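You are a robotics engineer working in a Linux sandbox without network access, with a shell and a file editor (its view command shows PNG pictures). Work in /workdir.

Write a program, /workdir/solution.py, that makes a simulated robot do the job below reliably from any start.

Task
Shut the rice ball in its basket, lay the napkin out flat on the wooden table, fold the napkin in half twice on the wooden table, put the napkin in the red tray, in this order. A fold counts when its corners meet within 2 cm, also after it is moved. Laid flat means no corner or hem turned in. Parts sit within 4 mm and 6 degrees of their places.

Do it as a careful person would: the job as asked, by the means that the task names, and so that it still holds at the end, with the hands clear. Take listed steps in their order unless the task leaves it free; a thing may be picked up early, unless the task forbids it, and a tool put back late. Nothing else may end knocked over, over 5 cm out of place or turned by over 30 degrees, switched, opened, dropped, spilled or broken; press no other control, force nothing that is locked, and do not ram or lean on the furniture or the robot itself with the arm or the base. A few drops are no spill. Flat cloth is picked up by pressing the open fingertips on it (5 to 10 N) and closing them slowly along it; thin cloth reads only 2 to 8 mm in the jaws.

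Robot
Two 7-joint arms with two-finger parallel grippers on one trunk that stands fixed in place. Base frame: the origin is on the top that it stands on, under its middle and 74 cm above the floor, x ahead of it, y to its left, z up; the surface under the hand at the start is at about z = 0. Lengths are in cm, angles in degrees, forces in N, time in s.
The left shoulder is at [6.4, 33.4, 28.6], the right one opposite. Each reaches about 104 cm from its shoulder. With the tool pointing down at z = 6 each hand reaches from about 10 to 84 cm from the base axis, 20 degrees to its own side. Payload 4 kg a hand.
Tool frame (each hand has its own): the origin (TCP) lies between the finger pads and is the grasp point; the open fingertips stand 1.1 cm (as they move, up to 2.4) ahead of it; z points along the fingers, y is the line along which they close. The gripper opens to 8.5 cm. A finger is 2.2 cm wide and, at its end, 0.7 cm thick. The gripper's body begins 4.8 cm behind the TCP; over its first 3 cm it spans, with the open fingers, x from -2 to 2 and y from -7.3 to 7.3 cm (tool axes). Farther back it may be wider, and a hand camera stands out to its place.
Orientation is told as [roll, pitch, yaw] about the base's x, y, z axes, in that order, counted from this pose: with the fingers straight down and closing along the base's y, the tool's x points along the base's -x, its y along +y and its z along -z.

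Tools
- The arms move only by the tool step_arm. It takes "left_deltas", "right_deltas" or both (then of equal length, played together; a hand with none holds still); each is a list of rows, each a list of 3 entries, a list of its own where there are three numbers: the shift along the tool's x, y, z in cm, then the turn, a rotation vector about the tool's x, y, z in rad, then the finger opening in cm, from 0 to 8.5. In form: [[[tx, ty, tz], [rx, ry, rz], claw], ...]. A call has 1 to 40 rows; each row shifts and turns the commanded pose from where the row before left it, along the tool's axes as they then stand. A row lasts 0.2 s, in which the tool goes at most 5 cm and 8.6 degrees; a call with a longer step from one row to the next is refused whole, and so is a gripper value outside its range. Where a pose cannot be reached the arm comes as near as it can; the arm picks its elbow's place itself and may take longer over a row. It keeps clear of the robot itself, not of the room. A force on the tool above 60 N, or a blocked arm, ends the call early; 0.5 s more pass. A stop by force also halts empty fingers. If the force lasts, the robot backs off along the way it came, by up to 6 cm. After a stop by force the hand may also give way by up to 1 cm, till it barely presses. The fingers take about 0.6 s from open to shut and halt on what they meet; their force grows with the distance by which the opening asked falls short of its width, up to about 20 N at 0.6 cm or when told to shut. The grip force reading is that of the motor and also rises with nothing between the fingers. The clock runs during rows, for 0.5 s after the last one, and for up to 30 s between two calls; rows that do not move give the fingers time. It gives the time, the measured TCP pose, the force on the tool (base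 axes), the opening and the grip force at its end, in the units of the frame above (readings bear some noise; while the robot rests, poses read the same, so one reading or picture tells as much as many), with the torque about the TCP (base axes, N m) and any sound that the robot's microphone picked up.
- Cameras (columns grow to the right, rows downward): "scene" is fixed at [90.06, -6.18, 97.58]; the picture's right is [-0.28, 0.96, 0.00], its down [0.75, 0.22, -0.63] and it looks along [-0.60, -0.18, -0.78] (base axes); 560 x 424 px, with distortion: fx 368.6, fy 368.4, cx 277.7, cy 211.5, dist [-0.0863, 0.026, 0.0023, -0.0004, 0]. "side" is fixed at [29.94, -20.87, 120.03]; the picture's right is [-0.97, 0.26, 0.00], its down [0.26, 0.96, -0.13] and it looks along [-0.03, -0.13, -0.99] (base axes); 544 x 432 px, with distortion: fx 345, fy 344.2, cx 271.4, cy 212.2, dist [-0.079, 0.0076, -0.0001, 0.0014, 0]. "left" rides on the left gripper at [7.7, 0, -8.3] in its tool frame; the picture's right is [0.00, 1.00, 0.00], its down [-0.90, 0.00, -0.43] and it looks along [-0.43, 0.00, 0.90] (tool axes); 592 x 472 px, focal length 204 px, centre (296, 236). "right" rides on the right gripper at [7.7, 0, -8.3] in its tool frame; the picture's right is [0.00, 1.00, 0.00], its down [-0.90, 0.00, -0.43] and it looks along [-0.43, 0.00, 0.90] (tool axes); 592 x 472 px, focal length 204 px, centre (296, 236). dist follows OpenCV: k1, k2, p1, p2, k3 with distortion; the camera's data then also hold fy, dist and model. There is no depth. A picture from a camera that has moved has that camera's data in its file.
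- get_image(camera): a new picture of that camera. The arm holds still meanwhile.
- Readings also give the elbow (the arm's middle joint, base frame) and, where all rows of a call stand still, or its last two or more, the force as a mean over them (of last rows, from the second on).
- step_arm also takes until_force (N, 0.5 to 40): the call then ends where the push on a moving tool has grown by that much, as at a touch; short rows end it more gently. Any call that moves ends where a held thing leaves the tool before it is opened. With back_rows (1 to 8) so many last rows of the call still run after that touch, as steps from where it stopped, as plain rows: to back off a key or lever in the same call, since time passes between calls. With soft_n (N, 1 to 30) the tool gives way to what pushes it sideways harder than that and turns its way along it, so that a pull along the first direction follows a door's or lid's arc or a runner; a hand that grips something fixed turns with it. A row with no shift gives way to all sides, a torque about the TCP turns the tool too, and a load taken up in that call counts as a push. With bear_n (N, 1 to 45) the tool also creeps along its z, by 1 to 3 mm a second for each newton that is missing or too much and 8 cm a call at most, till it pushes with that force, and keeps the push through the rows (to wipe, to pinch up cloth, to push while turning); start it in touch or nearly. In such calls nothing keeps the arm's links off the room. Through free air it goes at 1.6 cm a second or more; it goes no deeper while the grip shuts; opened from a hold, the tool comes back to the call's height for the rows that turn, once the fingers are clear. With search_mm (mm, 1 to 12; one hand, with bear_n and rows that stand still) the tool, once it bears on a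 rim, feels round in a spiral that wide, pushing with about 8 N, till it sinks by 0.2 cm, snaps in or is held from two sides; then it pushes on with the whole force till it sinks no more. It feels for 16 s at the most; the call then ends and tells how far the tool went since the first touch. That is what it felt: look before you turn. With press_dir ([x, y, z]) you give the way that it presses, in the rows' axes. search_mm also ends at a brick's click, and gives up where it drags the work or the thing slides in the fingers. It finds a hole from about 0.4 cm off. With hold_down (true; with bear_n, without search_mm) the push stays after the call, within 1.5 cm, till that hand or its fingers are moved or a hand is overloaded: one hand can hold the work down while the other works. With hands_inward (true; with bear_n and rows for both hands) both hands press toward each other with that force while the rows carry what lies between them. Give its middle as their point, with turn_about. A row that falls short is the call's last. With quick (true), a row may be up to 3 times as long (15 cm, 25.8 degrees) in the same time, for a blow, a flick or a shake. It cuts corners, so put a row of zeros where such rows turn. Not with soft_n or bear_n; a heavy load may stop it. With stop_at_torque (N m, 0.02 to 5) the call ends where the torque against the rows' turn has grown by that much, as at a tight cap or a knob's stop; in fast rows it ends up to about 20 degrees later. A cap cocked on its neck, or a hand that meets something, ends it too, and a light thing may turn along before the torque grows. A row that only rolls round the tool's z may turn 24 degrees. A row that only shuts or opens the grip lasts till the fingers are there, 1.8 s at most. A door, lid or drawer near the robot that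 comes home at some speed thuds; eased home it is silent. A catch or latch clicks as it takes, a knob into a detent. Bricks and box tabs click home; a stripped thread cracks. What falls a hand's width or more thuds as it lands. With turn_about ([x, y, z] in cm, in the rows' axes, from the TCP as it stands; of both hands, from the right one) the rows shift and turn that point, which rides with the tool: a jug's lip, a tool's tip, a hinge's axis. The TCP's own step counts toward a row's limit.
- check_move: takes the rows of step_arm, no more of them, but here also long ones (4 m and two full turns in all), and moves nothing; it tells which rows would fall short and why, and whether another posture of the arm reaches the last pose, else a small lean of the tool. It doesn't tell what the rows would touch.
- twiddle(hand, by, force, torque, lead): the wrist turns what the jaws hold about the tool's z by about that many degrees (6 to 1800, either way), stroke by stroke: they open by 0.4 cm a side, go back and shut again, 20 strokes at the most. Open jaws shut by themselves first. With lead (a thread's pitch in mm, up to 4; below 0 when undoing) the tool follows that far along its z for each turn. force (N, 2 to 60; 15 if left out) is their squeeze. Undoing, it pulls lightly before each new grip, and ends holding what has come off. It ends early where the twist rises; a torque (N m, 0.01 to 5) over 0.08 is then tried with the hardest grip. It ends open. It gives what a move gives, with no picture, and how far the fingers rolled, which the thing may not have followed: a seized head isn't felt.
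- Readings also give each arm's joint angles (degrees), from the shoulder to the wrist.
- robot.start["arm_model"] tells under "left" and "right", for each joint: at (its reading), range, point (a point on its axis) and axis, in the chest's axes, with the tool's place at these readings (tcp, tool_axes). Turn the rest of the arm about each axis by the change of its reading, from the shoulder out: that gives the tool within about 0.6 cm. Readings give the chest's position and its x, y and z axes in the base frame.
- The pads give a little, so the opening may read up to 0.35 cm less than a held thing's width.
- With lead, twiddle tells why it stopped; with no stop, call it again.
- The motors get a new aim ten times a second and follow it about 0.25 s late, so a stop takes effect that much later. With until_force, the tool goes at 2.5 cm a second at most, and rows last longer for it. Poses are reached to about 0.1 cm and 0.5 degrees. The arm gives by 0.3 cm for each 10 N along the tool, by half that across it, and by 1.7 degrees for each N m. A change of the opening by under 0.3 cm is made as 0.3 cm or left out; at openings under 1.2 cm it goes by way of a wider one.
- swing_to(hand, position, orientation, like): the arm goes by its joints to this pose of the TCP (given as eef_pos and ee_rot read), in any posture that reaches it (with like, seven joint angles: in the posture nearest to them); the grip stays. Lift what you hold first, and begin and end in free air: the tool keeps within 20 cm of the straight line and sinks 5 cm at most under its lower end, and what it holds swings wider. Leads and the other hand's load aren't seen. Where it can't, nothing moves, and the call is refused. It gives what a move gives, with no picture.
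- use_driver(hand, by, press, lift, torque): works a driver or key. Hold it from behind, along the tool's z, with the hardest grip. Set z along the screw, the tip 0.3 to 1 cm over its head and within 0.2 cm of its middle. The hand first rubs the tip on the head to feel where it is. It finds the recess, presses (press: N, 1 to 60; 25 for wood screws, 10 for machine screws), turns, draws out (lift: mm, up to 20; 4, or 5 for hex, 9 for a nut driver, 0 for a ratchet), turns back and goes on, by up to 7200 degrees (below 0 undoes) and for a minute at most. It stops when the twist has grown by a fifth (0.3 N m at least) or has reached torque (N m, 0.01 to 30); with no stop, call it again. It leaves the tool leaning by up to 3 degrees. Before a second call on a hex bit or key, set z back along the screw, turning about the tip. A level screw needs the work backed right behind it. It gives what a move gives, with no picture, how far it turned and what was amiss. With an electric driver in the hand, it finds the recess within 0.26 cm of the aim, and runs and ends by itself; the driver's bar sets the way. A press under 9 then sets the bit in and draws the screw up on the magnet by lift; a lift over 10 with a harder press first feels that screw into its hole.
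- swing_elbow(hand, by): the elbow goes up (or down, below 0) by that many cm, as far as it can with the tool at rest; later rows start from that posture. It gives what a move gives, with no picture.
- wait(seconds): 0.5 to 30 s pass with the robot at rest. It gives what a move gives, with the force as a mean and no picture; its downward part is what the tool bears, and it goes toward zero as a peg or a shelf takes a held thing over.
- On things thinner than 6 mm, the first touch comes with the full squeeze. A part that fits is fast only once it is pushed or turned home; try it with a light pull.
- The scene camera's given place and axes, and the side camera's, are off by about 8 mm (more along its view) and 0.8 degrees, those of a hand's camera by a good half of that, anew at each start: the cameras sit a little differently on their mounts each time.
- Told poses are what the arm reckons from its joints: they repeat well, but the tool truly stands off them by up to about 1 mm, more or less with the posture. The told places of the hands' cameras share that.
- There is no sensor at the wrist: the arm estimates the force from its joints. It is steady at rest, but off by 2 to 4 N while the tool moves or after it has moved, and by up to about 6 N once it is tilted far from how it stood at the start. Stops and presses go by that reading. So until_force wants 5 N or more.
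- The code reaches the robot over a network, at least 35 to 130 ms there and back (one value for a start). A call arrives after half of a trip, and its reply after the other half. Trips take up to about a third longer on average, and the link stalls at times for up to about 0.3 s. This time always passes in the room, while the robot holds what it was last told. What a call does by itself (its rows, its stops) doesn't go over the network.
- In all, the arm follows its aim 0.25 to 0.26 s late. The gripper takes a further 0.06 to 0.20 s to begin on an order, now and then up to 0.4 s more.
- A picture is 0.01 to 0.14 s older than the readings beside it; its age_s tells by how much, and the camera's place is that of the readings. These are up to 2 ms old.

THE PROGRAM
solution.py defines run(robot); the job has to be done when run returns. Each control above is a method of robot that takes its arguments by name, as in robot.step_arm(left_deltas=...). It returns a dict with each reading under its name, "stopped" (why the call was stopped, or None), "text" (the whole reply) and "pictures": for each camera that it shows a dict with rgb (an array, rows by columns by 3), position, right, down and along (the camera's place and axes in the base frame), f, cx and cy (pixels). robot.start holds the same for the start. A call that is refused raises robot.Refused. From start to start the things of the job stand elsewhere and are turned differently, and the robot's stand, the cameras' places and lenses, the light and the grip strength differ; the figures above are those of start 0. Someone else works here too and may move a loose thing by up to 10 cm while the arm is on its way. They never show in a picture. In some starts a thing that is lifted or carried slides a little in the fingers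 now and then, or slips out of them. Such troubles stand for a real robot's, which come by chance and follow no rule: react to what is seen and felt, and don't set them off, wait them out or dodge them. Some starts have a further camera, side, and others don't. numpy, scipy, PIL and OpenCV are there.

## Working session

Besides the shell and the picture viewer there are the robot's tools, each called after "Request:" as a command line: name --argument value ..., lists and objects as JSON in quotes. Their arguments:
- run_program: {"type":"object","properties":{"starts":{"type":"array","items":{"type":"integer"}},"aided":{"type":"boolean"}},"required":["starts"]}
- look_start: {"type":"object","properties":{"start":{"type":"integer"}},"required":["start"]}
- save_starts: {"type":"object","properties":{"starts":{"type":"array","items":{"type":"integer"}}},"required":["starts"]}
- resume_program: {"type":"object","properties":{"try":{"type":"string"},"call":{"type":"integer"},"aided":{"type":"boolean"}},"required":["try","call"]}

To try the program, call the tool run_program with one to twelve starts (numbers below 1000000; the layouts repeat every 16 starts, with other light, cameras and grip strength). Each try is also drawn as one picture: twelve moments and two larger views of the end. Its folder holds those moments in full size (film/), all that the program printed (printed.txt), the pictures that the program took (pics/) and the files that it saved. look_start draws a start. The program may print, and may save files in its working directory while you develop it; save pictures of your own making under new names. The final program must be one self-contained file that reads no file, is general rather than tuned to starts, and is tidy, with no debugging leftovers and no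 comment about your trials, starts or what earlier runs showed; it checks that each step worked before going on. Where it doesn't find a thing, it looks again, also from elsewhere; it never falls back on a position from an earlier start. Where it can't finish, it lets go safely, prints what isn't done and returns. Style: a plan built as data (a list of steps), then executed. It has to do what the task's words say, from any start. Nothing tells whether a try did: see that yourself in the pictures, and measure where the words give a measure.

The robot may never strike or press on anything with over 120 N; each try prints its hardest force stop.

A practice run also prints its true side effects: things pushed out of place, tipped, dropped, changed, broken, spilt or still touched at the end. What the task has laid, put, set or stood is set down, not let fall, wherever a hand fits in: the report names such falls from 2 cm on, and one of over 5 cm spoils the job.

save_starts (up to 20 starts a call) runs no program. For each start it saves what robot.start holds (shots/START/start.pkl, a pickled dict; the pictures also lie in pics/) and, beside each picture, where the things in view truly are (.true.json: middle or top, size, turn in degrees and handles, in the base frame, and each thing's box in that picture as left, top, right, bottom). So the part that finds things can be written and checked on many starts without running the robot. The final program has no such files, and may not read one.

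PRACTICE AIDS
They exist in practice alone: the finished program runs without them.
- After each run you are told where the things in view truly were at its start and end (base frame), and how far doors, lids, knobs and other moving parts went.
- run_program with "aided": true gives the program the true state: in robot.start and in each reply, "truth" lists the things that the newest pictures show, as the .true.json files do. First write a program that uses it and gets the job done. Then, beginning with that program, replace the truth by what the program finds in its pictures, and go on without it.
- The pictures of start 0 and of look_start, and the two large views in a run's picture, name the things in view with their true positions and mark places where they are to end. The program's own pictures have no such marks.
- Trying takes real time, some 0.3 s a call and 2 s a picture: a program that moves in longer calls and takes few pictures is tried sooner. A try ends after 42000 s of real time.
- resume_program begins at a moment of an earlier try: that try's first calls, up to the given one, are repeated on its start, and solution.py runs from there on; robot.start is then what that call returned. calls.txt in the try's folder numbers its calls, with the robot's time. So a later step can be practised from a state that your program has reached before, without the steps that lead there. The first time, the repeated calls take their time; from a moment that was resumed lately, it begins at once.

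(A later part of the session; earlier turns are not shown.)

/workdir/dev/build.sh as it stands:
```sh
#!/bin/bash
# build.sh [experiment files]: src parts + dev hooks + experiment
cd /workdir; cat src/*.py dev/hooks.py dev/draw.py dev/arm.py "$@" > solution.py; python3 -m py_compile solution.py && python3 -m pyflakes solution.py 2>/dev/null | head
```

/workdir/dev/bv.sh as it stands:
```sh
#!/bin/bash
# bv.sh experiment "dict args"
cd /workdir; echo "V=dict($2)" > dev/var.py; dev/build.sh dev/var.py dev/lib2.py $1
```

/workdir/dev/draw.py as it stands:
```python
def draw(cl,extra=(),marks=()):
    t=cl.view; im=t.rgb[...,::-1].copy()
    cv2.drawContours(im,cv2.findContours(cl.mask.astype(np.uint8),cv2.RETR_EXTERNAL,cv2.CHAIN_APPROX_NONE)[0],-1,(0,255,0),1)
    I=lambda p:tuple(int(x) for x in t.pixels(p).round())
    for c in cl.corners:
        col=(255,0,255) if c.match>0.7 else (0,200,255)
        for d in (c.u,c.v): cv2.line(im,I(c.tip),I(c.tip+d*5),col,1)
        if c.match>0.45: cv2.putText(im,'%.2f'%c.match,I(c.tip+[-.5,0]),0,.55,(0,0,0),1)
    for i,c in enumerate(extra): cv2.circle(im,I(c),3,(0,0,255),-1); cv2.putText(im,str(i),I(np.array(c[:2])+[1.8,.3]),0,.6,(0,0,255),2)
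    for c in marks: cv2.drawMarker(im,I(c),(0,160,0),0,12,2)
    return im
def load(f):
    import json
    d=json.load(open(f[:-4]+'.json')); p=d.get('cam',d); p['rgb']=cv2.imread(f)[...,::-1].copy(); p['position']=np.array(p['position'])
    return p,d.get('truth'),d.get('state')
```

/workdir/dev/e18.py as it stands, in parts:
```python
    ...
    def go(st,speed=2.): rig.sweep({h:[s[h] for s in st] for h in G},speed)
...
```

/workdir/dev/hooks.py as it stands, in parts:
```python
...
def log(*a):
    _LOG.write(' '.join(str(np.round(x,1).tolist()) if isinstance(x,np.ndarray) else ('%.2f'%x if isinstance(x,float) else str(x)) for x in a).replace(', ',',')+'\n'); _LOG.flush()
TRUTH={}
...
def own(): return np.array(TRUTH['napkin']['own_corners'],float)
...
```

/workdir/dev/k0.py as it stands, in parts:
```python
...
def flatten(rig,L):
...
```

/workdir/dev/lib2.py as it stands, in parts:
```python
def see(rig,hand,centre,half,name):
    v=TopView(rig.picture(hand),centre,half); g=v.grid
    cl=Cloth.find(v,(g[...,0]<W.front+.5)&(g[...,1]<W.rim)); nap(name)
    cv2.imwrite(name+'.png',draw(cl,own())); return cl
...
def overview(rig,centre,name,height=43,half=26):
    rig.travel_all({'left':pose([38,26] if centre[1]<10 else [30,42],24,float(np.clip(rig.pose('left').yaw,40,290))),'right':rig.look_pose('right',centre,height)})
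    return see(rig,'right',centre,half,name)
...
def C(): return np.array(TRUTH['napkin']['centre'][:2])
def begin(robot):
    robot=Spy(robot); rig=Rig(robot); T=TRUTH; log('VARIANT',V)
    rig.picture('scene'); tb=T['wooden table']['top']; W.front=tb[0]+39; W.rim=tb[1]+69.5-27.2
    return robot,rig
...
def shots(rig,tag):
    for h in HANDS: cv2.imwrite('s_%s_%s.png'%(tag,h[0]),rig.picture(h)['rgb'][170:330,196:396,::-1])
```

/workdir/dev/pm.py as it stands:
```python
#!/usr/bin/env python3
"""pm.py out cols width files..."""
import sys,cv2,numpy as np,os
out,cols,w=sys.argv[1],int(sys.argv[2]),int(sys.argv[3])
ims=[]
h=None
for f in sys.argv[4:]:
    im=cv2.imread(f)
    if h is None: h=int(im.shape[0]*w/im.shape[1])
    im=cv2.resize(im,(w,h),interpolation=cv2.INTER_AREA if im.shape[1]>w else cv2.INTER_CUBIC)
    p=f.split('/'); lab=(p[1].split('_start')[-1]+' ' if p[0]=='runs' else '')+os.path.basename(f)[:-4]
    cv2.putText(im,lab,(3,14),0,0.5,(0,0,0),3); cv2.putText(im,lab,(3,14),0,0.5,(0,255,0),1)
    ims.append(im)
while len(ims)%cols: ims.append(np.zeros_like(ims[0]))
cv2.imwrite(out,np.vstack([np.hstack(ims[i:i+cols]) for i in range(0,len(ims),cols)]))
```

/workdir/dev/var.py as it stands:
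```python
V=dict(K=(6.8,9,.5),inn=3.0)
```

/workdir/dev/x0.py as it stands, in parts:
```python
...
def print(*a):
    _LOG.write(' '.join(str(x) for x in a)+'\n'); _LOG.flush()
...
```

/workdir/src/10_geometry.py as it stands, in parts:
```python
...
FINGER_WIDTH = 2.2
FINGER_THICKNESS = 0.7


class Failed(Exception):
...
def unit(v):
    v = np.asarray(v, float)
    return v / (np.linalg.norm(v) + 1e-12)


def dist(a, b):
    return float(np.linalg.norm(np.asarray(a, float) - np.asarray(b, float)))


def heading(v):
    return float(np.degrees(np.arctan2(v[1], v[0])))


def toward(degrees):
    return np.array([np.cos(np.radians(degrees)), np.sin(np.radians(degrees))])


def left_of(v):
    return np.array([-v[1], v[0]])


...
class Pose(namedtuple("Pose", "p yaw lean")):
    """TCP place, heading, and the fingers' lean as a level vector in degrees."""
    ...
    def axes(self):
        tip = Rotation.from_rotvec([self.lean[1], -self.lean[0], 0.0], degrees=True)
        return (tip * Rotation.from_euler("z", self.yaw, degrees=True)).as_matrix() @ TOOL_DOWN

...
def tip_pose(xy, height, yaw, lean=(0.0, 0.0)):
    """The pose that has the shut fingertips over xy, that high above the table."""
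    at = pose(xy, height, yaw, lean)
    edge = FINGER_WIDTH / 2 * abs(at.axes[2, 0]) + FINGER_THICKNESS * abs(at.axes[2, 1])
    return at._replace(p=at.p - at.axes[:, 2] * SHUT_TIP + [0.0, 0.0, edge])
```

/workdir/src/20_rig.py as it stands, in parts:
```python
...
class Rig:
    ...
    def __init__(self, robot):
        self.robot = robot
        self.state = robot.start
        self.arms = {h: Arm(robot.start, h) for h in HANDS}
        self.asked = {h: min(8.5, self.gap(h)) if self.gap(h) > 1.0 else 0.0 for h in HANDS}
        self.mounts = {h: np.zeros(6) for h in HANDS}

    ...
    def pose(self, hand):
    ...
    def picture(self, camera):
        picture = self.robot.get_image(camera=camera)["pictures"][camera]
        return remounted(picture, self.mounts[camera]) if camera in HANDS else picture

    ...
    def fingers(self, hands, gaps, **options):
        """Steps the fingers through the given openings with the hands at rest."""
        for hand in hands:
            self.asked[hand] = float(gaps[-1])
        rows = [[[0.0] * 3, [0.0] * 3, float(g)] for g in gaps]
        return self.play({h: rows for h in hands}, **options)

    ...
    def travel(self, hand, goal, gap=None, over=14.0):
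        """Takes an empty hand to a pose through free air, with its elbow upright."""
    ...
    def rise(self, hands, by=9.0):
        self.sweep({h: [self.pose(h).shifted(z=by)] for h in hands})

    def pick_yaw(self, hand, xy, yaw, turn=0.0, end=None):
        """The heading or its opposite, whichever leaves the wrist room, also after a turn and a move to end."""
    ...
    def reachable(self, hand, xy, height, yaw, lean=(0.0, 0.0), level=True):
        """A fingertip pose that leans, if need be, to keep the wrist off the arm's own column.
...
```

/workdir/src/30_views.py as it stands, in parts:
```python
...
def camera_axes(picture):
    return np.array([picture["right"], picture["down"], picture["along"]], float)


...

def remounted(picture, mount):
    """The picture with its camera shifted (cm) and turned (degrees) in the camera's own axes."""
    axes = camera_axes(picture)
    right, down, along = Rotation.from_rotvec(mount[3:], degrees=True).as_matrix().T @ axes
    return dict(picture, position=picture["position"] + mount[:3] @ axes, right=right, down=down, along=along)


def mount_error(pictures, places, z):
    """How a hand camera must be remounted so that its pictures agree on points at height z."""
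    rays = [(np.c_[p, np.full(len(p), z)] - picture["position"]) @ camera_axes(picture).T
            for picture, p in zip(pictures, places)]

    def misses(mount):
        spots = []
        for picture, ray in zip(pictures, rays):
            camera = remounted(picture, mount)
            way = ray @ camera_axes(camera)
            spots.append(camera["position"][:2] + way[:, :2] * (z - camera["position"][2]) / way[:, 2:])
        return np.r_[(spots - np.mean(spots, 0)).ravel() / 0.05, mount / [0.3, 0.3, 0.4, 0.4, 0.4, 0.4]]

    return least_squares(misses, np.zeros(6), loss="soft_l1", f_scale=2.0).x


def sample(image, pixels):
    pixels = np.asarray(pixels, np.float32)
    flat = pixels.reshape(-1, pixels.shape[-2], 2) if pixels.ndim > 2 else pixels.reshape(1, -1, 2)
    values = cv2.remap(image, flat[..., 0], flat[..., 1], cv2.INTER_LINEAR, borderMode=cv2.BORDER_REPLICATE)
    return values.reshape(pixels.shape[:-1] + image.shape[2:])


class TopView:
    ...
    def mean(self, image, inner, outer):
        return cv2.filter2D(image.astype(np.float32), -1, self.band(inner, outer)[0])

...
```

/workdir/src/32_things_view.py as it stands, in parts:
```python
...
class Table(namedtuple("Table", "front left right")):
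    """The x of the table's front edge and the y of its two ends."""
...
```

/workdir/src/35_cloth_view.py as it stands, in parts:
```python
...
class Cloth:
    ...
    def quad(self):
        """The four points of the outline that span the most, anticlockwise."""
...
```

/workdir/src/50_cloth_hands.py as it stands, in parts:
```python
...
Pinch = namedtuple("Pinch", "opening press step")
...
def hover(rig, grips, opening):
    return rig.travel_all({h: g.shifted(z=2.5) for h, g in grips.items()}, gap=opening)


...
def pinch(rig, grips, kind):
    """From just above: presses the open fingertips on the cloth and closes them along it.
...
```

Request:
resume_program --try "035_start8" --call 106 --aided true

```text
start 8: the program ran to its end; ended at 235 s after 18 calls; force stops 0; side effects: rice tray was pushed out of place; picture: runs/036_start8/film.png
truly, at the start (base frame, cm): rice basket middle [43.1, -49.0, 4.0], turned 123.0 degrees; sticky rice ball middle [48.7, -63.7, 3.2], turned 20.0 degrees; woven lid middle [40.3, -83.8, 3.6], turned 51.0 degrees; napkin middle [21.2, -77.9, 1.6], its own corners [[25.7, -77.8, 0.1], [26.7, -87.9, 1.8], [17.1, -89.8, 0.1], [12.7, -62.8, 0.3]], 36% lying open; wooden table top [16.5, -22.5, 0.0], turned -90.0 degrees; rice tray top [35.8, 3.7, 0.4], turned 58.0 degrees; red tray middle [35.8, 3.7, 1.0], turned 58.0 degrees; rice board middle [43.3, -70.4, 0.5], turned 82.0 degrees
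truly, at the end (base frame, cm): rice basket middle [43.1, -49.0, 4.0], turned 123.0 degrees; sticky rice ball middle [48.7, -63.7, 3.2], turned 20.0 degrees; woven lid middle [40.3, -83.8, 3.6], turned 51.0 degrees; napkin middle [46.4, 2.6, 0.9], its own corners [[36.3, -4.9, 1.6], [42.6, -4.2, 0.8], [36.7, -4.6, 1.7], [36.5, -5.2, 1.7]], 28% lying open; wooden table top [16.5, -22.5, 0.0], turned -90.0 degrees; rice tray top [48.4, 2.8, 0.4], turned 90.0 degrees; red tray middle [48.4, 2.8, 1.0], turned 90.0 degrees
```

```bash
cd /workdir && dev/bv.sh dev/e18.py "K=(4.5,9,.4),inn=1.8"
```

```text
(no output)
```

Request:
resume_program --try "035_start8" --call 106 --aided true

```text
start 8: the program ran to its end; ended at 239 s after 18 calls; force stops 0; side effects: rice tray was pushed out of place; picture: runs/037_start8/film.png
truly, at the start (base frame, cm): rice basket middle [43.1, -49.0, 4.0], turned 123.0 degrees; sticky rice ball middle [48.7, -63.7, 3.2], turned 20.0 degrees; woven lid middle [40.3, -83.8, 3.6], turned 51.0 degrees; napkin middle [21.2, -77.9, 1.6], its own corners [[25.7, -77.8, 0.1], [26.7, -87.9, 1.8], [17.1, -89.8, 0.1], [12.7, -62.8, 0.3]], 36% lying open; wooden table top [16.5, -22.5, 0.0], turned -90.0 degrees; rice tray top [35.8, 3.7, 0.4], turned 58.0 degrees; red tray middle [35.8, 3.7, 1.0], turned 58.0 degrees; rice board middle [43.3, -70.4, 0.5], turned 82.0 degrees
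truly, at the end (base frame, cm): rice basket middle [43.1, -49.0, 4.0], turned 123.0 degrees; sticky rice ball middle [48.7, -63.7, 3.2], turned 20.0 degrees; woven lid middle [40.3, -83.8, 3.6], turned 51.0 degrees; napkin middle [48.9, 2.3, 0.8], its own corners [[38.8, -4.9, 0.5], [44.2, -5.7, 0.8], [38.8, -4.8, 1.0], [39.0, -5.3, 1.0]], 27% lying open; wooden table top [16.5, -22.5, 0.0], turned -90.0 degrees; rice tray top [48.4, 2.8, 0.4], turned 90.0 degrees; red tray middle [48.4, 2.8, 1.0], turned 90.0 degrees
```

```bash
cd /workdir && dev/bv.sh dev/e18.py "K=(6.8,9,.5),inn=3.0,two=1,H=5"
```

```text
(no output)
```

Request:
resume_program --try "035_start8" --call 106 --aided true

```text
start 8: the program ran to its end; ended at 244 s after 18 calls; force stops 0; side effects: rice tray was pushed out of place; picture: runs/038_start8/film.png
truly, at the start (base frame, cm): rice basket middle [43.1, -49.0, 4.0], turned 123.0 degrees; sticky rice ball middle [48.7, -63.7, 3.2], turned 20.0 degrees; woven lid middle [40.3, -83.8, 3.6], turned 51.0 degrees; napkin middle [21.2, -77.9, 1.6], its own corners [[25.7, -77.8, 0.1], [26.7, -87.9, 1.8], [17.1, -89.8, 0.1], [12.7, -62.8, 0.3]], 36% lying open; wooden table top [16.5, -22.5, 0.0], turned -90.0 degrees; rice tray top [35.8, 3.7, 0.4], turned 58.0 degrees; red tray middle [35.8, 3.7, 1.0], turned 58.0 degrees; rice board middle [43.3, -70.4, 0.5], turned 82.0 degrees
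truly, at the end (base frame, cm): rice basket middle [43.1, -49.0, 4.0], turned 123.0 degrees; sticky rice ball middle [48.7, -63.7, 3.2], turned 20.0 degrees; woven lid middle [40.3, -83.8, 3.6], turned 51.0 degrees; napkin middle [49.1, 3.5, 0.8], its own corners [[38.5, -3.9, 0.5], [43.0, -4.4, 0.9], [39.7, -2.6, 1.2], [38.9, -3.8, 1.2]], 26% lying open; wooden table top [16.5, -22.5, 0.0], turned -90.0 degrees; rice tray top [48.1, 2.7, 0.4], turned 90.0 degrees; red tray middle [48.1, 2.7, 1.0], turned 90.0 degrees
```

```bash
cd /workdir && for d in $(ls -d runs/* | tail -3); do echo $d; grep -E "REL|PINCH" $d/log.txt | cut -c4-120; done; python3 dev/pm.py v/a.png 3 380 $(for d in $(ls -d runs/* | tail -3); do echo $d/f3.png; done) $(for d in $(ls -d runs/* | tail -3); do echo $d/s_2rim_r.png; done)
```

```text
runs/036_start8
REL start [17.4,-5.7,0.1] [[0.7,0.2,0.6],[-0.2,0.1,0.7],[0.1,-0.2,0.6]] max 0.9 top 1.70
PINCH [1.08] [array([31.69416395, 2.41286492, 0.23003732])]
REL pinched [17.5,-5.6,0.1] [[2.5,0.1,0.5],[0.2,0.1,0.8],[0.1,-0.2,0.8]] max 2.6 top 2.90
REL rim [23.7,-4.6,0.1] [[6.3,0.3,0.3],[0.5,0.1,0.7],[0.1,-0.2,0.8]] max 6.3 top 7.40
REL laid [36.3,-4.9,1.6] [[6.3,0.7,-0.7],[0.4,0.3,0.1],[0.2,-0.3,0.1]] max 6.4 top 3.10
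REL opened [36.3,-4.9,1.6] [[6.3,0.7,-0.8],[0.4,0.3,0.1],[0.2,-0.3,0.1]] max 6.4 top 3.20
REL end [36.3,-4.9,1.6] [[6.3,0.7,-0.8],[0.4,0.3,0.1],[0.2,-0.3,0.1]] max 6.4 top 3.20
runs/037_start8
REL start [17.4,-5.7,0.1] [[0.7,0.2,0.6],[-0.2,0.1,0.7],[0.1,-0.2,0.6]] max 0.9 top 1.70
PINCH [0.16] [array([32.88271568, 2.44293939, 0.19006717])]
REL pinched [17.6,-5.7,0.1] [[2.1,0.0,0.5],[0.0,0.1,0.8],[0.1,-0.1,0.8]] max 2.2 top 2.60
REL rim [25.5,-4.8,0.1] [[5.2,-0.7,0.5],[-0.1,0.1,0.8],[0.1,-0.2,0.8]] max 5.4 top 7.30
REL laid [38.8,-4.9,0.5] [[5.4,-0.8,0.3],[0.0,0.1,0.5],[0.2,-0.4,0.5]] max 5.5 top 3.50
REL opened [38.8,-4.9,0.5] [[5.4,-0.8,0.3],[0.0,0.1,0.5],[0.2,-0.4,0.5]] max 5.5 top 3.20
REL end [38.8,-4.9,0.5] [[5.4,-0.8,0.3],[0.0,0.1,0.5],[0.2,-0.4,0.5]] max 5.5 top 3.30
runs/038_start8
REL start [17.4,-5.7,0.1] [[0.7,0.2,0.6],[-0.2,0.1,0.7],[0.1,-0.2,0.6]] max 0.9 top 1.70
PINCH [0.37,0.21] [array([31.73859676, 8.97149285, 0.39002985]),array([31.694276  ,-4.48997761, 0.28000373])]
REL pinched [17.1,-5.5,0.1] [[2.0,1.1,0.5],[0.0,0.7,1.0],[0.1,0.0,1.0]] max 2.3 top 2.60
REL rim [25.3,-3.3,0.1] [[4.2,-1.0,0.5],[1.0,1.1,0.7],[0.4,0.1,1.2]] max 4.3 top 6.90
REL laid [38.5,-4.0,0.5] [[4.6,-0.6,0.5],[1.2,1.3,0.6],[0.4,0.1,0.8]] max 4.7 top 3.50
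REL opened [38.5,-3.9,0.5] [[4.5,-0.5,0.4],[1.2,1.3,0.7],[0.4,0.1,0.7]] max 4.5 top 3.40
REL end [38.5,-3.9,0.5] [[4.5,-0.5,0.4],[1.2,1.3,0.7],[0.4,0.1,0.7]] max 4.5 top 3.40
```

View /workdir/v/a.png

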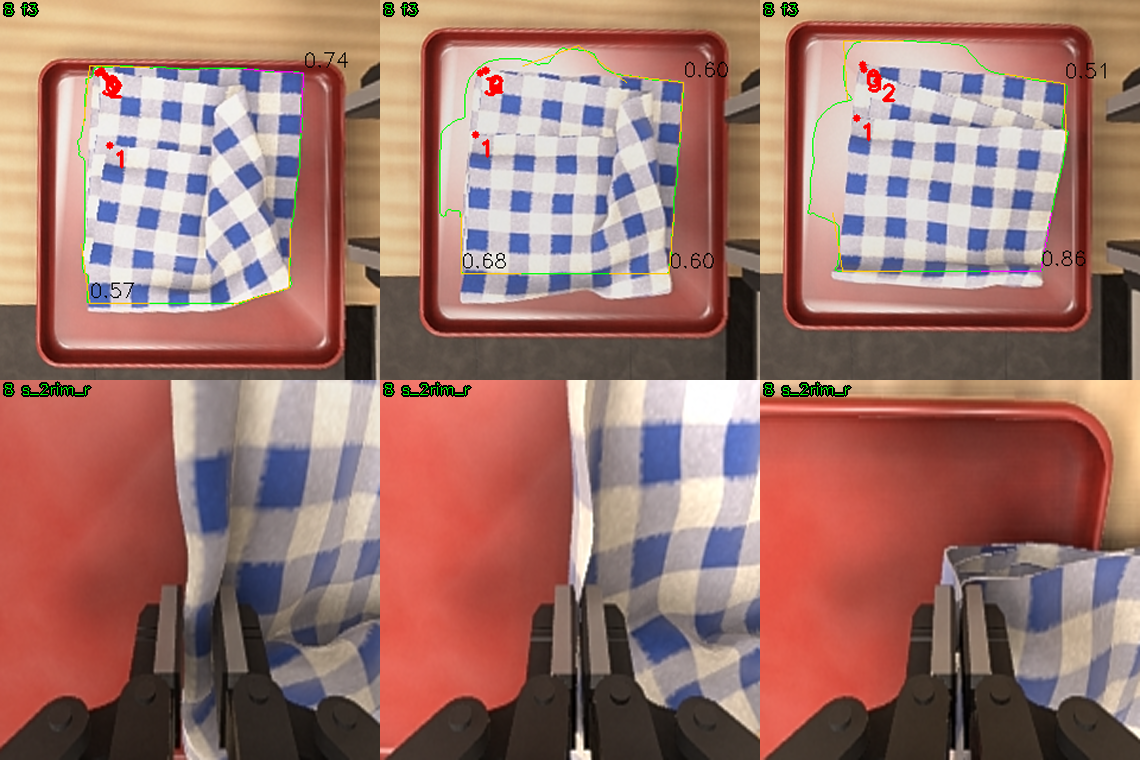

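```bash
cd /workdir
grep -E "VARIANT|REL|PINCH" runs/028_start8/log.txt runs/029_start8/log.txt | cut -c20-150
cat > dev/e19.py <<'E'
def rel(tag):
    oc=own(); log('   REL',tag,oc[0],np.round(oc-oc[0],1)[1:],'max %.1f'%max(dist(a,b) for a in oc for b in oc),'top',TRUTH['napkin']['top_z'])
def run(robot):
    robot,rig=begin(robot); cl=see(rig,'right',C(),15,'f2'); Q=cl.quad(); rel('start'); K=Pinch(*V['K'])
    i=np.argmin(np.linalg.norm(Q-own()[0,:2],axis=1)); i=(i+V.get('which',0))%4; tip=Q[i]; d=unit(unit(Q[i-1]-tip)+unit(Q[(i+1)%4]-tip))
    p=tip+d*V['inn']; y=rig.pick_yaw('right',p,heading(d)); g=rig.reachable('right',p,0,y); G={'right':g}
    rig.travel('left',pose([30,30],20,rig.pose('left').yaw)); hover(rig,G,K.opening); shots(rig,'0hover'); pinch(rig,G,K); rel('pinched'); shots(rig,'1pinch'); H=V['H']
    def at(xy,z): return tip_pose(xy,z,y)
    if H>20:
        end=np.array(TRUTH['red tray']['centre'][:2])+(tip-C())+d*V['inn']
        rig.go('right',at(p,3),at(p+d*6,H*.6),at(p+d*16,H),at(end+d*25,H+1),speed=3); rel('hung'); rig.picture('scene')
        rig.go('right',at(end+d*20,H-3.5),at(end+d*2,4),at(end,1.),speed=2.2)
    else:
        rig.go('right',at(p,3),at(p-d*2,H),speed=2); rel('hung'); rig.picture('scene'); rig.go('right',at(p-d*7,H),at(p-d*8,.6),speed=2)
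    rel('laid'); shots(rig,'2laid'); rig.fingers(['right'],[2,3.5,5]); rel('opened'); rig.rise(['right']); overview(rig,C(),'f3',30,16); rel('end')
E
dev/bv.sh dev/e19.py "K=(7.5,6,.6),inn=2.3,H=26"
```

```text
.txt:VARIANT {'T': 'corner','K': (5,8,0.5),'H': 24,'ang': 90,'in': 4}
.txt:   REL start [[1.1,0.9,1.5],[0.1,0.4,0.8],[0.1,-0.2,0.6]] max 2.1 top 1.70
.txt:   PINCH [0.21] bias [2.6]
.txt:   REL pinched [[2.2,2.0,1.3],[0.2,0.9,0.8],[0.2,-0.1,1.0]] max 3.2 top 2.40
.txt:   REL hung [[-7.0,0.6,5.7],[1.8,6.4,1.8],[1.8,4.4,-2.1]] max 12.4 top 25.80
.txt:   REL laid [[3.3,-3.1,1.2],[2.6,4.7,0.1],[-0.3,0.3,-0.5]] max 7.9 top 3.50
.txt:   REL end [[3.0,-2.8,0.9],[2.6,4.7,0.2],[-0.3,0.3,-0.4]] max 7.5 top 3.70
.txt:VARIANT {'T': 'loop','K': (4.5,8,0.5),'z': 0.5,'share': 0,'in': 1.3}
.txt:   REL start [[1.1,0.9,1.5],[0.1,0.4,0.8],[0.1,-0.2,0.6]] max 2.1 top 1.70
.txt:   PINCH [0.39,0.21]
.txt:   REL pinched [[2.2,0.3,1.7],[0.0,0.7,0.8],[0.1,-0.3,0.6]] max 2.8 top 1.80
.txt:   REL hung [[-1.7,-1.1,3.3],[-1.2,4.5,0.0],[-1.2,2.4,0.2]] max 6.5 top 18.60
.txt:   REL laid [[3.8,-0.4,1.8],[-1.2,6.4,0.9],[-2.0,3.2,0.8]] max 8.5 top 3.10
.txt:   REL end [[3.8,-0.5,1.8],[-1.3,6.4,0.9],[-2.1,3.1,0.8]] max 8.6 top 3.20
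```

Request:
resume_program --try "035_start8" --call 106 --aided true

```text
start 8: the program ran to its end; ended at 246 s after 22 calls; force stops 0; side effects: rice tray was pushed out of place; picture: runs/039_start8/film.png
truly, at the start (base frame, cm): rice basket middle [43.1, -49.0, 4.0], turned 123.0 degrees; sticky rice ball middle [48.7, -63.7, 3.2], turned 20.0 degrees; woven lid middle [40.3, -83.8, 3.6], turned 51.0 degrees; napkin middle [21.2, -77.9, 1.6], its own corners [[25.7, -77.8, 0.1], [26.7, -87.9, 1.8], [17.1, -89.8, 0.1], [12.7, -62.8, 0.3]], 36% lying open; wooden table top [16.5, -22.5, 0.0], turned -90.0 degrees; rice tray top [35.8, 3.7, 0.4], turned 58.0 degrees; red tray middle [35.8, 3.7, 1.0], turned 58.0 degrees; rice board middle [43.3, -70.4, 0.5], turned 82.0 degrees
truly, at the end (base frame, cm): rice basket middle [43.1, -49.0, 4.0], turned 123.0 degrees; sticky rice ball middle [48.7, -63.7, 3.2], turned 20.0 degrees; woven lid middle [40.3, -83.8, 3.6], turned 51.0 degrees; napkin middle [49.4, 2.1, 1.9], its own corners [[41.2, -5.3, 1.6], [40.4, -3.9, 2.1], [39.9, -4.5, 2.2], [40.4, -4.7, 1.8]], 18% lying open; wooden table top [16.5, -22.5, 0.0], turned -90.0 degrees; rice tray top [48.5, 2.7, 0.4], turned 90.0 degrees; red tray middle [48.5, 2.7, 1.0], turned 90.0 degrees
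```

```bash
cd /workdir && dev/bv.sh dev/e19.py "K=(8.5,6,.6),inn=2.9,H=8"
```

```text
(no output)
```

Request:
resume_program --try "035_start8" --call 106 --aided true

```text
start 8: the program ran to its end; ended at 250 s after 22 calls; force stops 0; side effects: rice tray was pushed out of place; picture: runs/040_start8/film.png
truly, at the start (base frame, cm): rice basket middle [43.1, -49.0, 4.0], turned 123.0 degrees; sticky rice ball middle [48.7, -63.7, 3.2], turned 20.0 degrees; woven lid middle [40.3, -83.8, 3.6], turned 51.0 degrees; napkin middle [21.2, -77.9, 1.6], its own corners [[25.7, -77.8, 0.1], [26.7, -87.9, 1.8], [17.1, -89.8, 0.1], [12.7, -62.8, 0.3]], 36% lying open; wooden table top [16.5, -22.5, 0.0], turned -90.0 degrees; rice tray top [35.8, 3.7, 0.4], turned 58.0 degrees; red tray middle [35.8, 3.7, 1.0], turned 58.0 degrees; rice board middle [43.3, -70.4, 0.5], turned 82.0 degrees
truly, at the end (base frame, cm): rice basket middle [43.1, -49.0, 4.0], turned 123.0 degrees; sticky rice ball middle [48.7, -63.7, 3.2], turned 20.0 degrees; woven lid middle [40.3, -83.8, 3.6], turned 51.0 degrees; napkin middle [18.5, -4.4, 1.0], its own corners [[11.7, -11.3, 0.1], [13.2, -11.4, 1.1], [12.0, -11.9, 1.1], [11.7, -11.8, 0.1]], 18% lying open; wooden table top [16.5, -22.5, 0.0], turned -90.0 degrees; rice tray top [48.5, 2.7, 0.4], turned 90.0 degrees; red tray middle [48.5, 2.7, 1.0], turned 90.0 degrees
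```

```bash
cd /workdir && for d in $(ls -d runs/* | tail -2); do echo $d; grep -E "REL|PINCH" $d/log.txt | cut -c4-120; done; python3 dev/pm.py v/a.png 4 350 $(for d in $(ls -d runs/* | tail -2); do echo $d/s_0hover_r.png $d/s_1pinch_r.png $d/s_2laid_r.png $d/f3.png; done)
```

```text
runs/039_start8
REL start [17.4,-5.7,0.1] [[0.7,0.2,0.6],[-0.2,0.1,0.7],[0.1,-0.2,0.6]] max 0.9 top 1.70
PINCH [0.37] bias [2.2]
REL pinched [18.0,-5.4,1.8] [[0.3,0.4,1.5],[-0.3,-0.2,0.5],[-0.1,0.0,-0.4]] max 2.0 top 4.10
REL hung [53.4,11.2,28.7] [[0.3,0.4,1.5],[-0.3,-0.2,0.4],[-0.1,0.0,-0.4]] max 2.0 top 31.00
REL laid [41.1,-4.6,2.7] [[0.2,0.5,1.5],[-0.4,-0.2,0.5],[-0.1,0.1,-0.4]] max 2.0 top 5.10
REL opened [41.1,-5.2,1.7] [[-0.6,1.2,1.1],[-1.3,0.9,0.7],[-0.8,0.8,0.2]] max 1.7 top 4.80
REL end [41.2,-5.3,1.6] [[-0.8,1.4,0.5],[-1.3,0.8,0.6],[-0.8,0.6,0.2]] max 1.7 top 4.60
runs/040_start8
REL start [17.4,-5.7,0.1] [[0.7,0.2,0.6],[-0.2,0.1,0.7],[0.1,-0.2,0.6]] max 0.9 top 1.70
PINCH [0.76] bias [3.8]
REL pinched [17.0,-5.3,0.1] [[2.5,1.2,1.6],[0.9,-0.5,2.7],[0.1,-0.5,0.9]] max 3.2 top 4.30
REL hung [15.5,-6.3,8.1] [[2.7,0.7,1.5],[1.1,-0.9,2.7],[0.2,-0.8,0.9]] max 3.2 top 11.70
REL laid [11.8,-11.1,0.1] [[2.0,1.2,2.2],[0.4,-0.4,3.3],[-0.5,-0.2,1.4]] max 3.3 top 4.60
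REL opened [11.7,-11.2,0.1] [[2.8,0.5,1.3],[-0.2,0.0,0.9],[-0.2,-0.3,0.0]] max 3.4 top 4.60
REL end [11.7,-11.3,0.1] [[1.5,-0.1,1.0],[0.3,-0.6,1.0],[0.0,-0.5,0.0]] max 1.8 top 4.10
```

View /workdir/v/a.png

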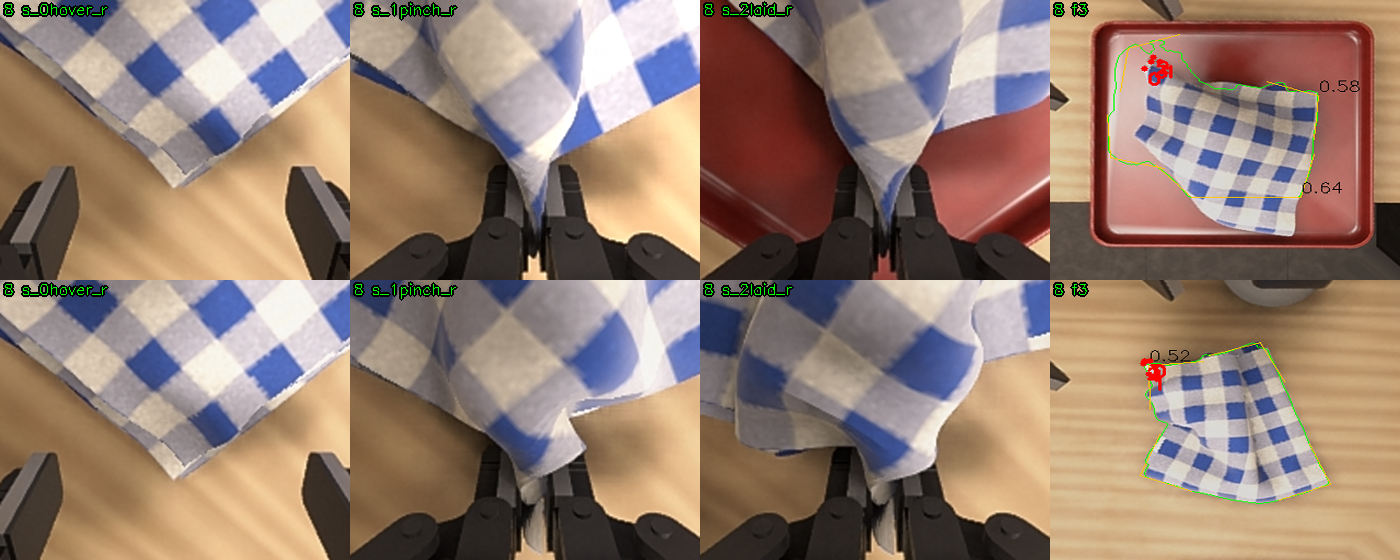

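```bash
cd /workdir
python3 - <<'E'
import pickle,cv2,numpy as np
T=[]
for n in (0,3,5,8,11,14):
    s=pickle.load(open('shots/%d/start.pkl'%n,'rb'))
    for h in ('left','right'):
        im=s['pictures'][h]['rgb'][235:335,186:406,::-1]; T.append(cv2.resize(im,None,fx=2,fy=2,interpolation=cv2.INTER_CUBIC))
cv2.imwrite('v/a.png',np.vstack([np.hstack(T[i:i+3]) for i in range(0,12,3)]))
p=s['pictures']['left']; print({k:v for k,v in p.items() if k!='rgb'}, s['left_eef_pos'])
E
```

```text
{'position': array([37.97, -4.95, 44.99]), 'right': array([ 0.e+00,  1.e+00, -9.e-04]), 'down': array([9.021e-01, 4.000e-04, 4.314e-01]), 'along': array([ 4.314e-01, -8.000e-04, -9.021e-01]), 'f': 204.5, 'cx': 296.0, 'cy': 236.0, 'age_s': 0.031} [45.74, -4.94, 36.78]
```

View /workdir/v/a.png

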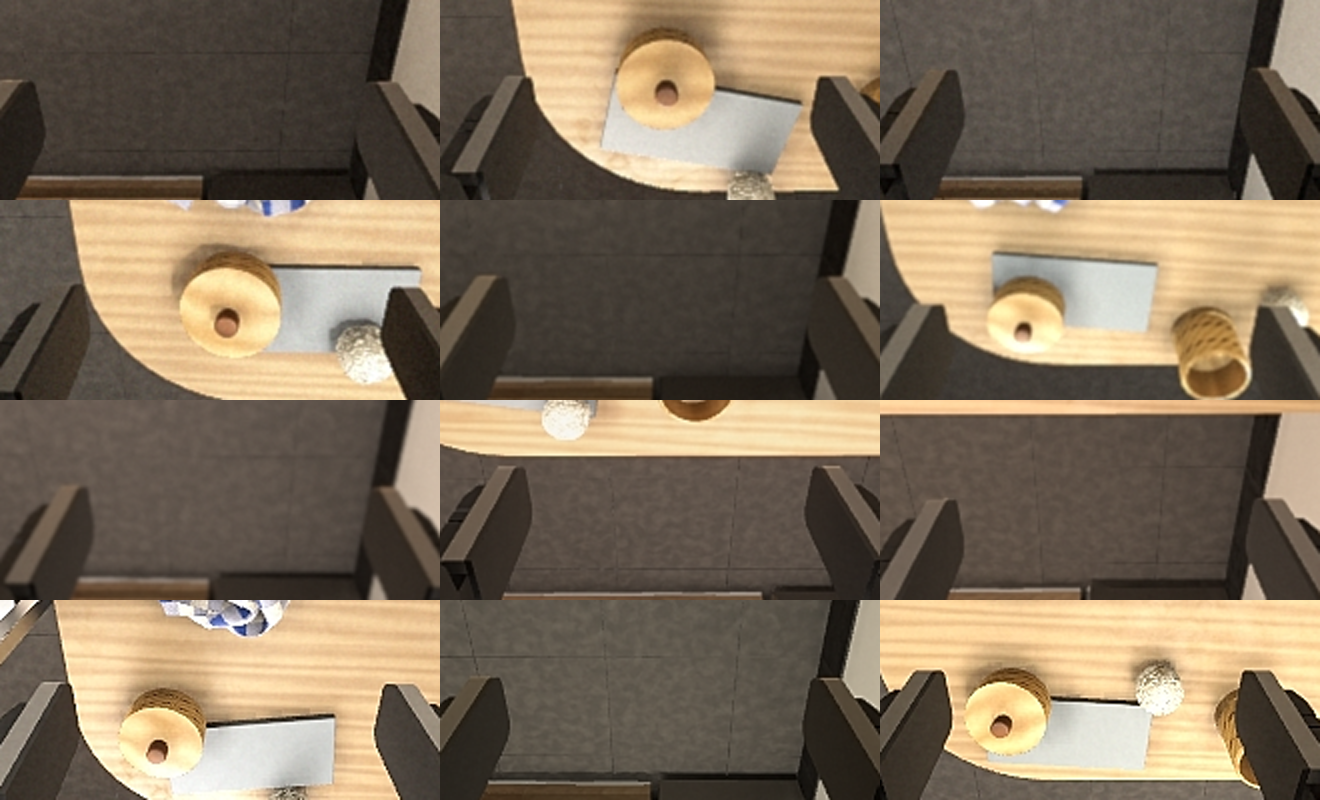

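```bash
cd /workdir && cat dev/t6.py | head -20; cat > dev/t7.py <<'E'
import glob,json,sys
exec(''.join(open(f).read() for f in sorted(glob.glob('/workdir/src/[13]*.py'))))
def load(f):
    j=json.load(open(f)); p={k:(np.array(v) if isinstance(v,list) else v) for k,v in j['cam'].items()}; p['rgb']=cv2.imread(f[:-4]+'png')[...,::-1].copy(); return p,j
def tips(picture):
    x0,y0=int(picture['cx'])-110,int(picture['cy'])+15
    light=cv2.resize(picture['rgb'][y0:y0+65,x0:x0+220].mean(-1),None,fx=4,fy=4,interpolation=cv2.INTER_CUBIC)
    wood=np.median(light[:,280:600]); lab=cv2.connectedComponents((light<0.7*wood).astype(np.uint8))[1]; out=[]
    for col,f in ((60,np.max),(-60,np.min)):
        k=np.bincount(lab[-1,:200] if col>0 else lab[-1,-200:])[1:]
        if not k.any(): return None
        r,c=np.nonzero(lab==1+k.argmax()); out.append((f(c)/4+x0,r.min()/4+y0))
    return np.array(out),np.mean(abs(light[:,280:600]/wood-1)>.25)
if __name__=='__main__':
  for d in sorted(glob.glob('runs/010_*')):
    print(d[-7:],end=' ')
    for f in sorted(glob.glob(d+'/p0*.json')):
        p,j=load(f); h=f.split('_')[-1][:-5]
        if j['state'][h+'_finger_gap']<8.4: continue
        t=tips(p)
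        if t and abs(t[0][0,1]-t[0][1,1])<3 and 125<t[0][1,0]-t[0][0,0]<160: print(h[0],np.round([t[0][:,0].mean()-296,t[0][:,1].mean()-236,(t[0][1,0]-t[0][0,0])*204/p['f']],1).tolist(),end=' ')
    print(p['f'])
E
python3 dev/t7.py
```

```text
import sys,glob,time,json,re
exec(''.join(open(f).read() for f in ['src/10_geometry.py','src/20_rig.py','src/30_views.py','src/35_cloth_view.py','src/36_weave_view.py','dev/draw.py']))
def getpose(st,hand):
    turn = Rotation.from_euler("xyz", st[hand + "_ee_rot"], degrees=True); down = turn.apply([0.0, 0.0, -1.0])
    lean = unit(down[:2]) * np.degrees(np.arccos(np.clip(-down[2], -1.0, 1.0)))
    level = Rotation.from_rotvec([lean[1], -lean[0], 0.0], degrees=True).inv() * turn
    return Pose(np.array(st[hand + "_eef_pos"], float), heading(level.apply([1, 0, 0])), lean)
if __name__=='__main__':
  for s,n in ((0,76),(3,70),(4,62),(5,50),(8,60),(5,67)):
    p,T,st=load('runs/008_start%d/p%03d_right.png'%(s,n)); at=getpose(st,'right'); oc=np.array(T['napkin']['own_corners'])[:,:2]
    a=unit(at.axes[:2,1]); o=np.argsort((oc-at.tips[:2])@toward(at.yaw))[:2]
    print(s,jaws_middle(p),[round(crease_offset(p,at,k)@a,2) for k in (1.3,1.8,2.5,3.3)],'truth',((oc[o].mean(0)-at.tips[:2])@a).round(2),oc[o].tolist())
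start16 r [4.1, 39.6, 143.4] r [3.9, 39.5, 143.9] r [3.8, 39.2, 143.6] 204.5
start17 l [4.4, 45.5, 151.9] r [4.8, 40.1, 148.1] r [4.8, 40.2, 148.1] r [4.8, 39.9, 148.1] r [4.6, 39.8, 147.9] 204.5
start18 l [6.8, 33.2, 135.7] r [1.8, 37.8, 142.2] r [1.9, 37.8, 141.9] r [1.8, 37.5, 142.2] 204.5
start19 r [-13.6, 32.0, 141.9] r [-13.6, 31.9, 141.9] r [-14.1, 31.9, 141.9] 204.5
start22 l [4.1, 30.6, 139.4] r [-0.2, 32.5, 134.2] r [-0.2, 32.4, 134.2] r [-0.2, 32.2, 134.2] 204.5
start23 l [4.4, 49.8, 142.4] r [5.4, 35.0, 134.9] r [5.4, 34.8, 134.9] r [5.4, 34.4, 133.9] 204.5
start24 l [-3.9, 38.0, 137.4] r [11.5, 45.1, 149.6] r [11.4, 45.1, 149.4] r [11.4, 45.1, 149.4] 204.5
start25 l [5.4, 36.6, 141.4] r [-1.5, 39.4, 133.2] 204.5
start26 l [1.9, 47.4, 131.9] r [0.4, 38.8, 153.4] r [0.2, 38.9, 153.6] r [0.1, 38.5, 153.9] r [-4.4, 39.0, 143.9] 204.5
start27 l [6.0, 38.8, 132.7] r [1.4, 38.2, 145.9] r [1.4, 38.1, 145.9] r [1.2, 38.2, 146.1] 204.5
start28 l [-0.2, 26.8, 132.2] r [-4.9, 45.8, 152.9] r [-4.8, 45.6, 153.1] r [-5.1, 45.0, 152.9] r [-12.9, 45.1, 137.4] r [-5.2, 44.6, 152.6] 204.5
start29 r [5.0, 37.1, 150.1] r [5.1, 37.0, 149.9] r [4.6, 37.1, 149.9] r [7.6, 36.8, 144.4] 204.5
```

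```bash
cd /workdir && python3 - <<'E'
import re
s=open('src/30_views.py').read()
a=s.index('def mount_error'); b=s.index('def sample')
new='''def mount_error(picture, at, gap):
    """How far a hand camera truly stands off its told place, in its own axes.

    It is read from the dark shapes of the wide open fingertips in front of bare wood.
    """
    left, top = int(picture["cx"]) - 120, int(picture["cy"]) + 10
    light = cv2.resize(picture["rgb"][top:top + 70, left:left + 240].mean(-1), None, fx=4, fy=4,
                       interpolation=cv2.INTER_CUBIC)
    parts = cv2.connectedComponents((light < 0.7 * np.median(light[:, 320:640])).astype(np.uint8))[1]
    columns, rows = [], []
    for foot, inner in ((parts[-1, :300], np.max), (parts[-1, -300:], np.min)):
        if not foot.any():
            return None
        down, across = np.nonzero(parts == np.bincount(foot[foot > 0]).argmax())
        columns.append((inner(across) / 4 + left - picture["cx"]) / picture["f"])
        rows.append((down.min() / 4 + top - picture["cy"]) / picture["f"])
    if not 0.55 < columns[1] - columns[0] < 0.85 or abs(rows[1] - rows[0]) > 0.015:
        return None
    far, near = (at.p + FINGERTIP_EDGES @ at.axes.T - picture["position"]) @ camera_axes(picture).T
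    ahead = far[2] - gap / (columns[1] - columns[0])
    return np.array([far[0] - np.mean(columns) * (far[2] - ahead), near[1] - np.mean(rows) * (near[2] - ahead), ahead])


'''
s=s[:a]+new+s[b:]
a=s.index('def remounted'); b=s.index('def mount_error')
s=s[:a]+'''def remounted(picture, shift):
    """The picture with its camera shifted in the camera's own axes."""
    return dict(picture, position=picture["position"] + shift @ camera_axes(picture))


'''+s[b:]
open('src/30_views.py','w').write(s)
s=open('src/10_geometry.py').read()
s=s.replace("FINGER_THICKNESS = 0.7\n","FINGER_THICKNESS = 0.7\nFINGERTIP_EDGES = np.array([[-1.1, 0.0, 1.1], [0.85, 0.0, 1.1]])     # of the open jaws, far from the camera and near it\n")
open('src/10_geometry.py','w').write(s)
s=open('src/20_rig.py').read().replace("np.zeros(6) for h","np.zeros(3) for h"); open('src/20_rig.py','w').write(s)
E
cat > dev/t8.py <<'E'
import glob,json,sys
exec(''.join(open(f).read() for f in sorted(glob.glob('/workdir/src/[123]*.py'))))
def load(f):
    j=json.load(open(f)); p={k:(np.array(v) if isinstance(v,list) else v) for k,v in j['cam'].items()}; p['rgb']=cv2.imread(f[:-4]+'png')[...,::-1].copy(); return p,j
def getpose(st,hand):
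    turn = Rotation.from_euler("xyz", st[hand + "_ee_rot"], degrees=True); down = turn.apply([0.0, 0.0, -1.0])
    lean = unit(down[:2]) * np.degrees(np.arccos(np.clip(-down[2], -1.0, 1.0)))
    level = Rotation.from_rotvec([lean[1], -lean[0], 0.0], degrees=True).inv() * turn
    return Pose(np.array(st[hand + "_eef_pos"], float), heading(level.apply([1, 0, 0])), lean)
if __name__=='__main__':
  E=[]
  for d in sorted(glob.glob('runs/010_*')):
    P=[load(f) for f in sorted(glob.glob(d+'/p0*right.json'))]
    ms=[m for m in (mount_error(p,getpose(j['state'],'right'),j['state']['right_finger_gap']) for p,j in P[:5]) if m is not None]; m=np.median(ms,0)
    T=P[4][1]['truth']; tb=T['wooden table']['top']; table=Table(tb[0]+39,tb[1]+69.5,tb[1]-69.5); out=[]
    for k,n,f in ((1,'rice basket',find_basket),(2,'rice basket',find_basket),(3,'woven lid',find_lid),(4,'sticky rice ball',find_ball)):
        p,j=P[k]; c=np.array(T[n]['centre'][:2]); r=f(remounted(p,m),table,c,9); y=toward(getpose(j['state'],'right').yaw)
        out.append([(r-c)@y,(r-c)@left_of(y)] if r is not None else [np.nan]*2)
    print(d[-7:],m.round(2),np.round(out,2).tolist()); E.append(out)
  print(np.nanmean(E,0).round(2).tolist(),np.nanstd(E,0).round(2).tolist())
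E
python3 dev/t8.py
```

```text
start16 [-0.23 -0.06  0.23] [[0.08, -0.1], [0.04, 0.07], [0.42, -0.0], [-0.02, 0.08]]
start17 [-0.28 -0.02  0.58] [[0.14, -0.2], [0.22, -0.0], [0.21, 0.2], [0.14, -0.08]]
start18 [-0.09  0.03  0.07] [[0.1, 0.13], [0.06, 0.11], [0.41, 0.17], [0.07, 0.17]]
start19 [0.82 0.33 0.07] [[0.06, 0.05], [0.18, -0.06], [0.38, 0.22], [-0.02, -0.09]]
start22 [ 0.05  0.17 -0.66] [[0.18, -0.06], [0.26, -0.05], [0.37, 0.02], [0.19, 0.01]]
start23 [-0.34  0.06 -0.6 ] [[0.09, 0.06], [0.19, 0.0], [0.47, 0.26], [0.07, 0.0]]
start24 [-0.62 -0.25  0.66] [[0.2, 0.04], [0.14, 0.09], [0.16, 0.35], [0.12, -0.07]]
start25 [ 0.05 -0.24 -0.74] [[0.2, 0.01], [0.14, 0.09], [-0.05, 0.42], [0.16, 0.0]]
start26 [0.02 0.13 0.98] [[0.03, 0.08], [0.09, -0.06], [0.2, 0.35], [0.05, -0.0]]
start27 [-0.04  0.06  0.4 ] [[0.08, -0.08], [0.11, 0.1], [0.25, 0.28], [0.05, 0.07]]
start28 [ 0.3  -0.21  0.9 ] [[0.13, 0.02], [0.07, 0.18], [0.31, 0.29], [0.13, 0.09]]
start29 [-0.3   0.15  0.68] [[-0.0, -0.08], [0.16, -0.06], [-0.11, 0.29], [0.1, -0.05]]
[[0.11, -0.01], [0.14, 0.03], [0.25, 0.24], [0.09, 0.01]] [[0.06, 0.09], [0.06, 0.08], [0.18, 0.12], [0.06, 0.08]]
```

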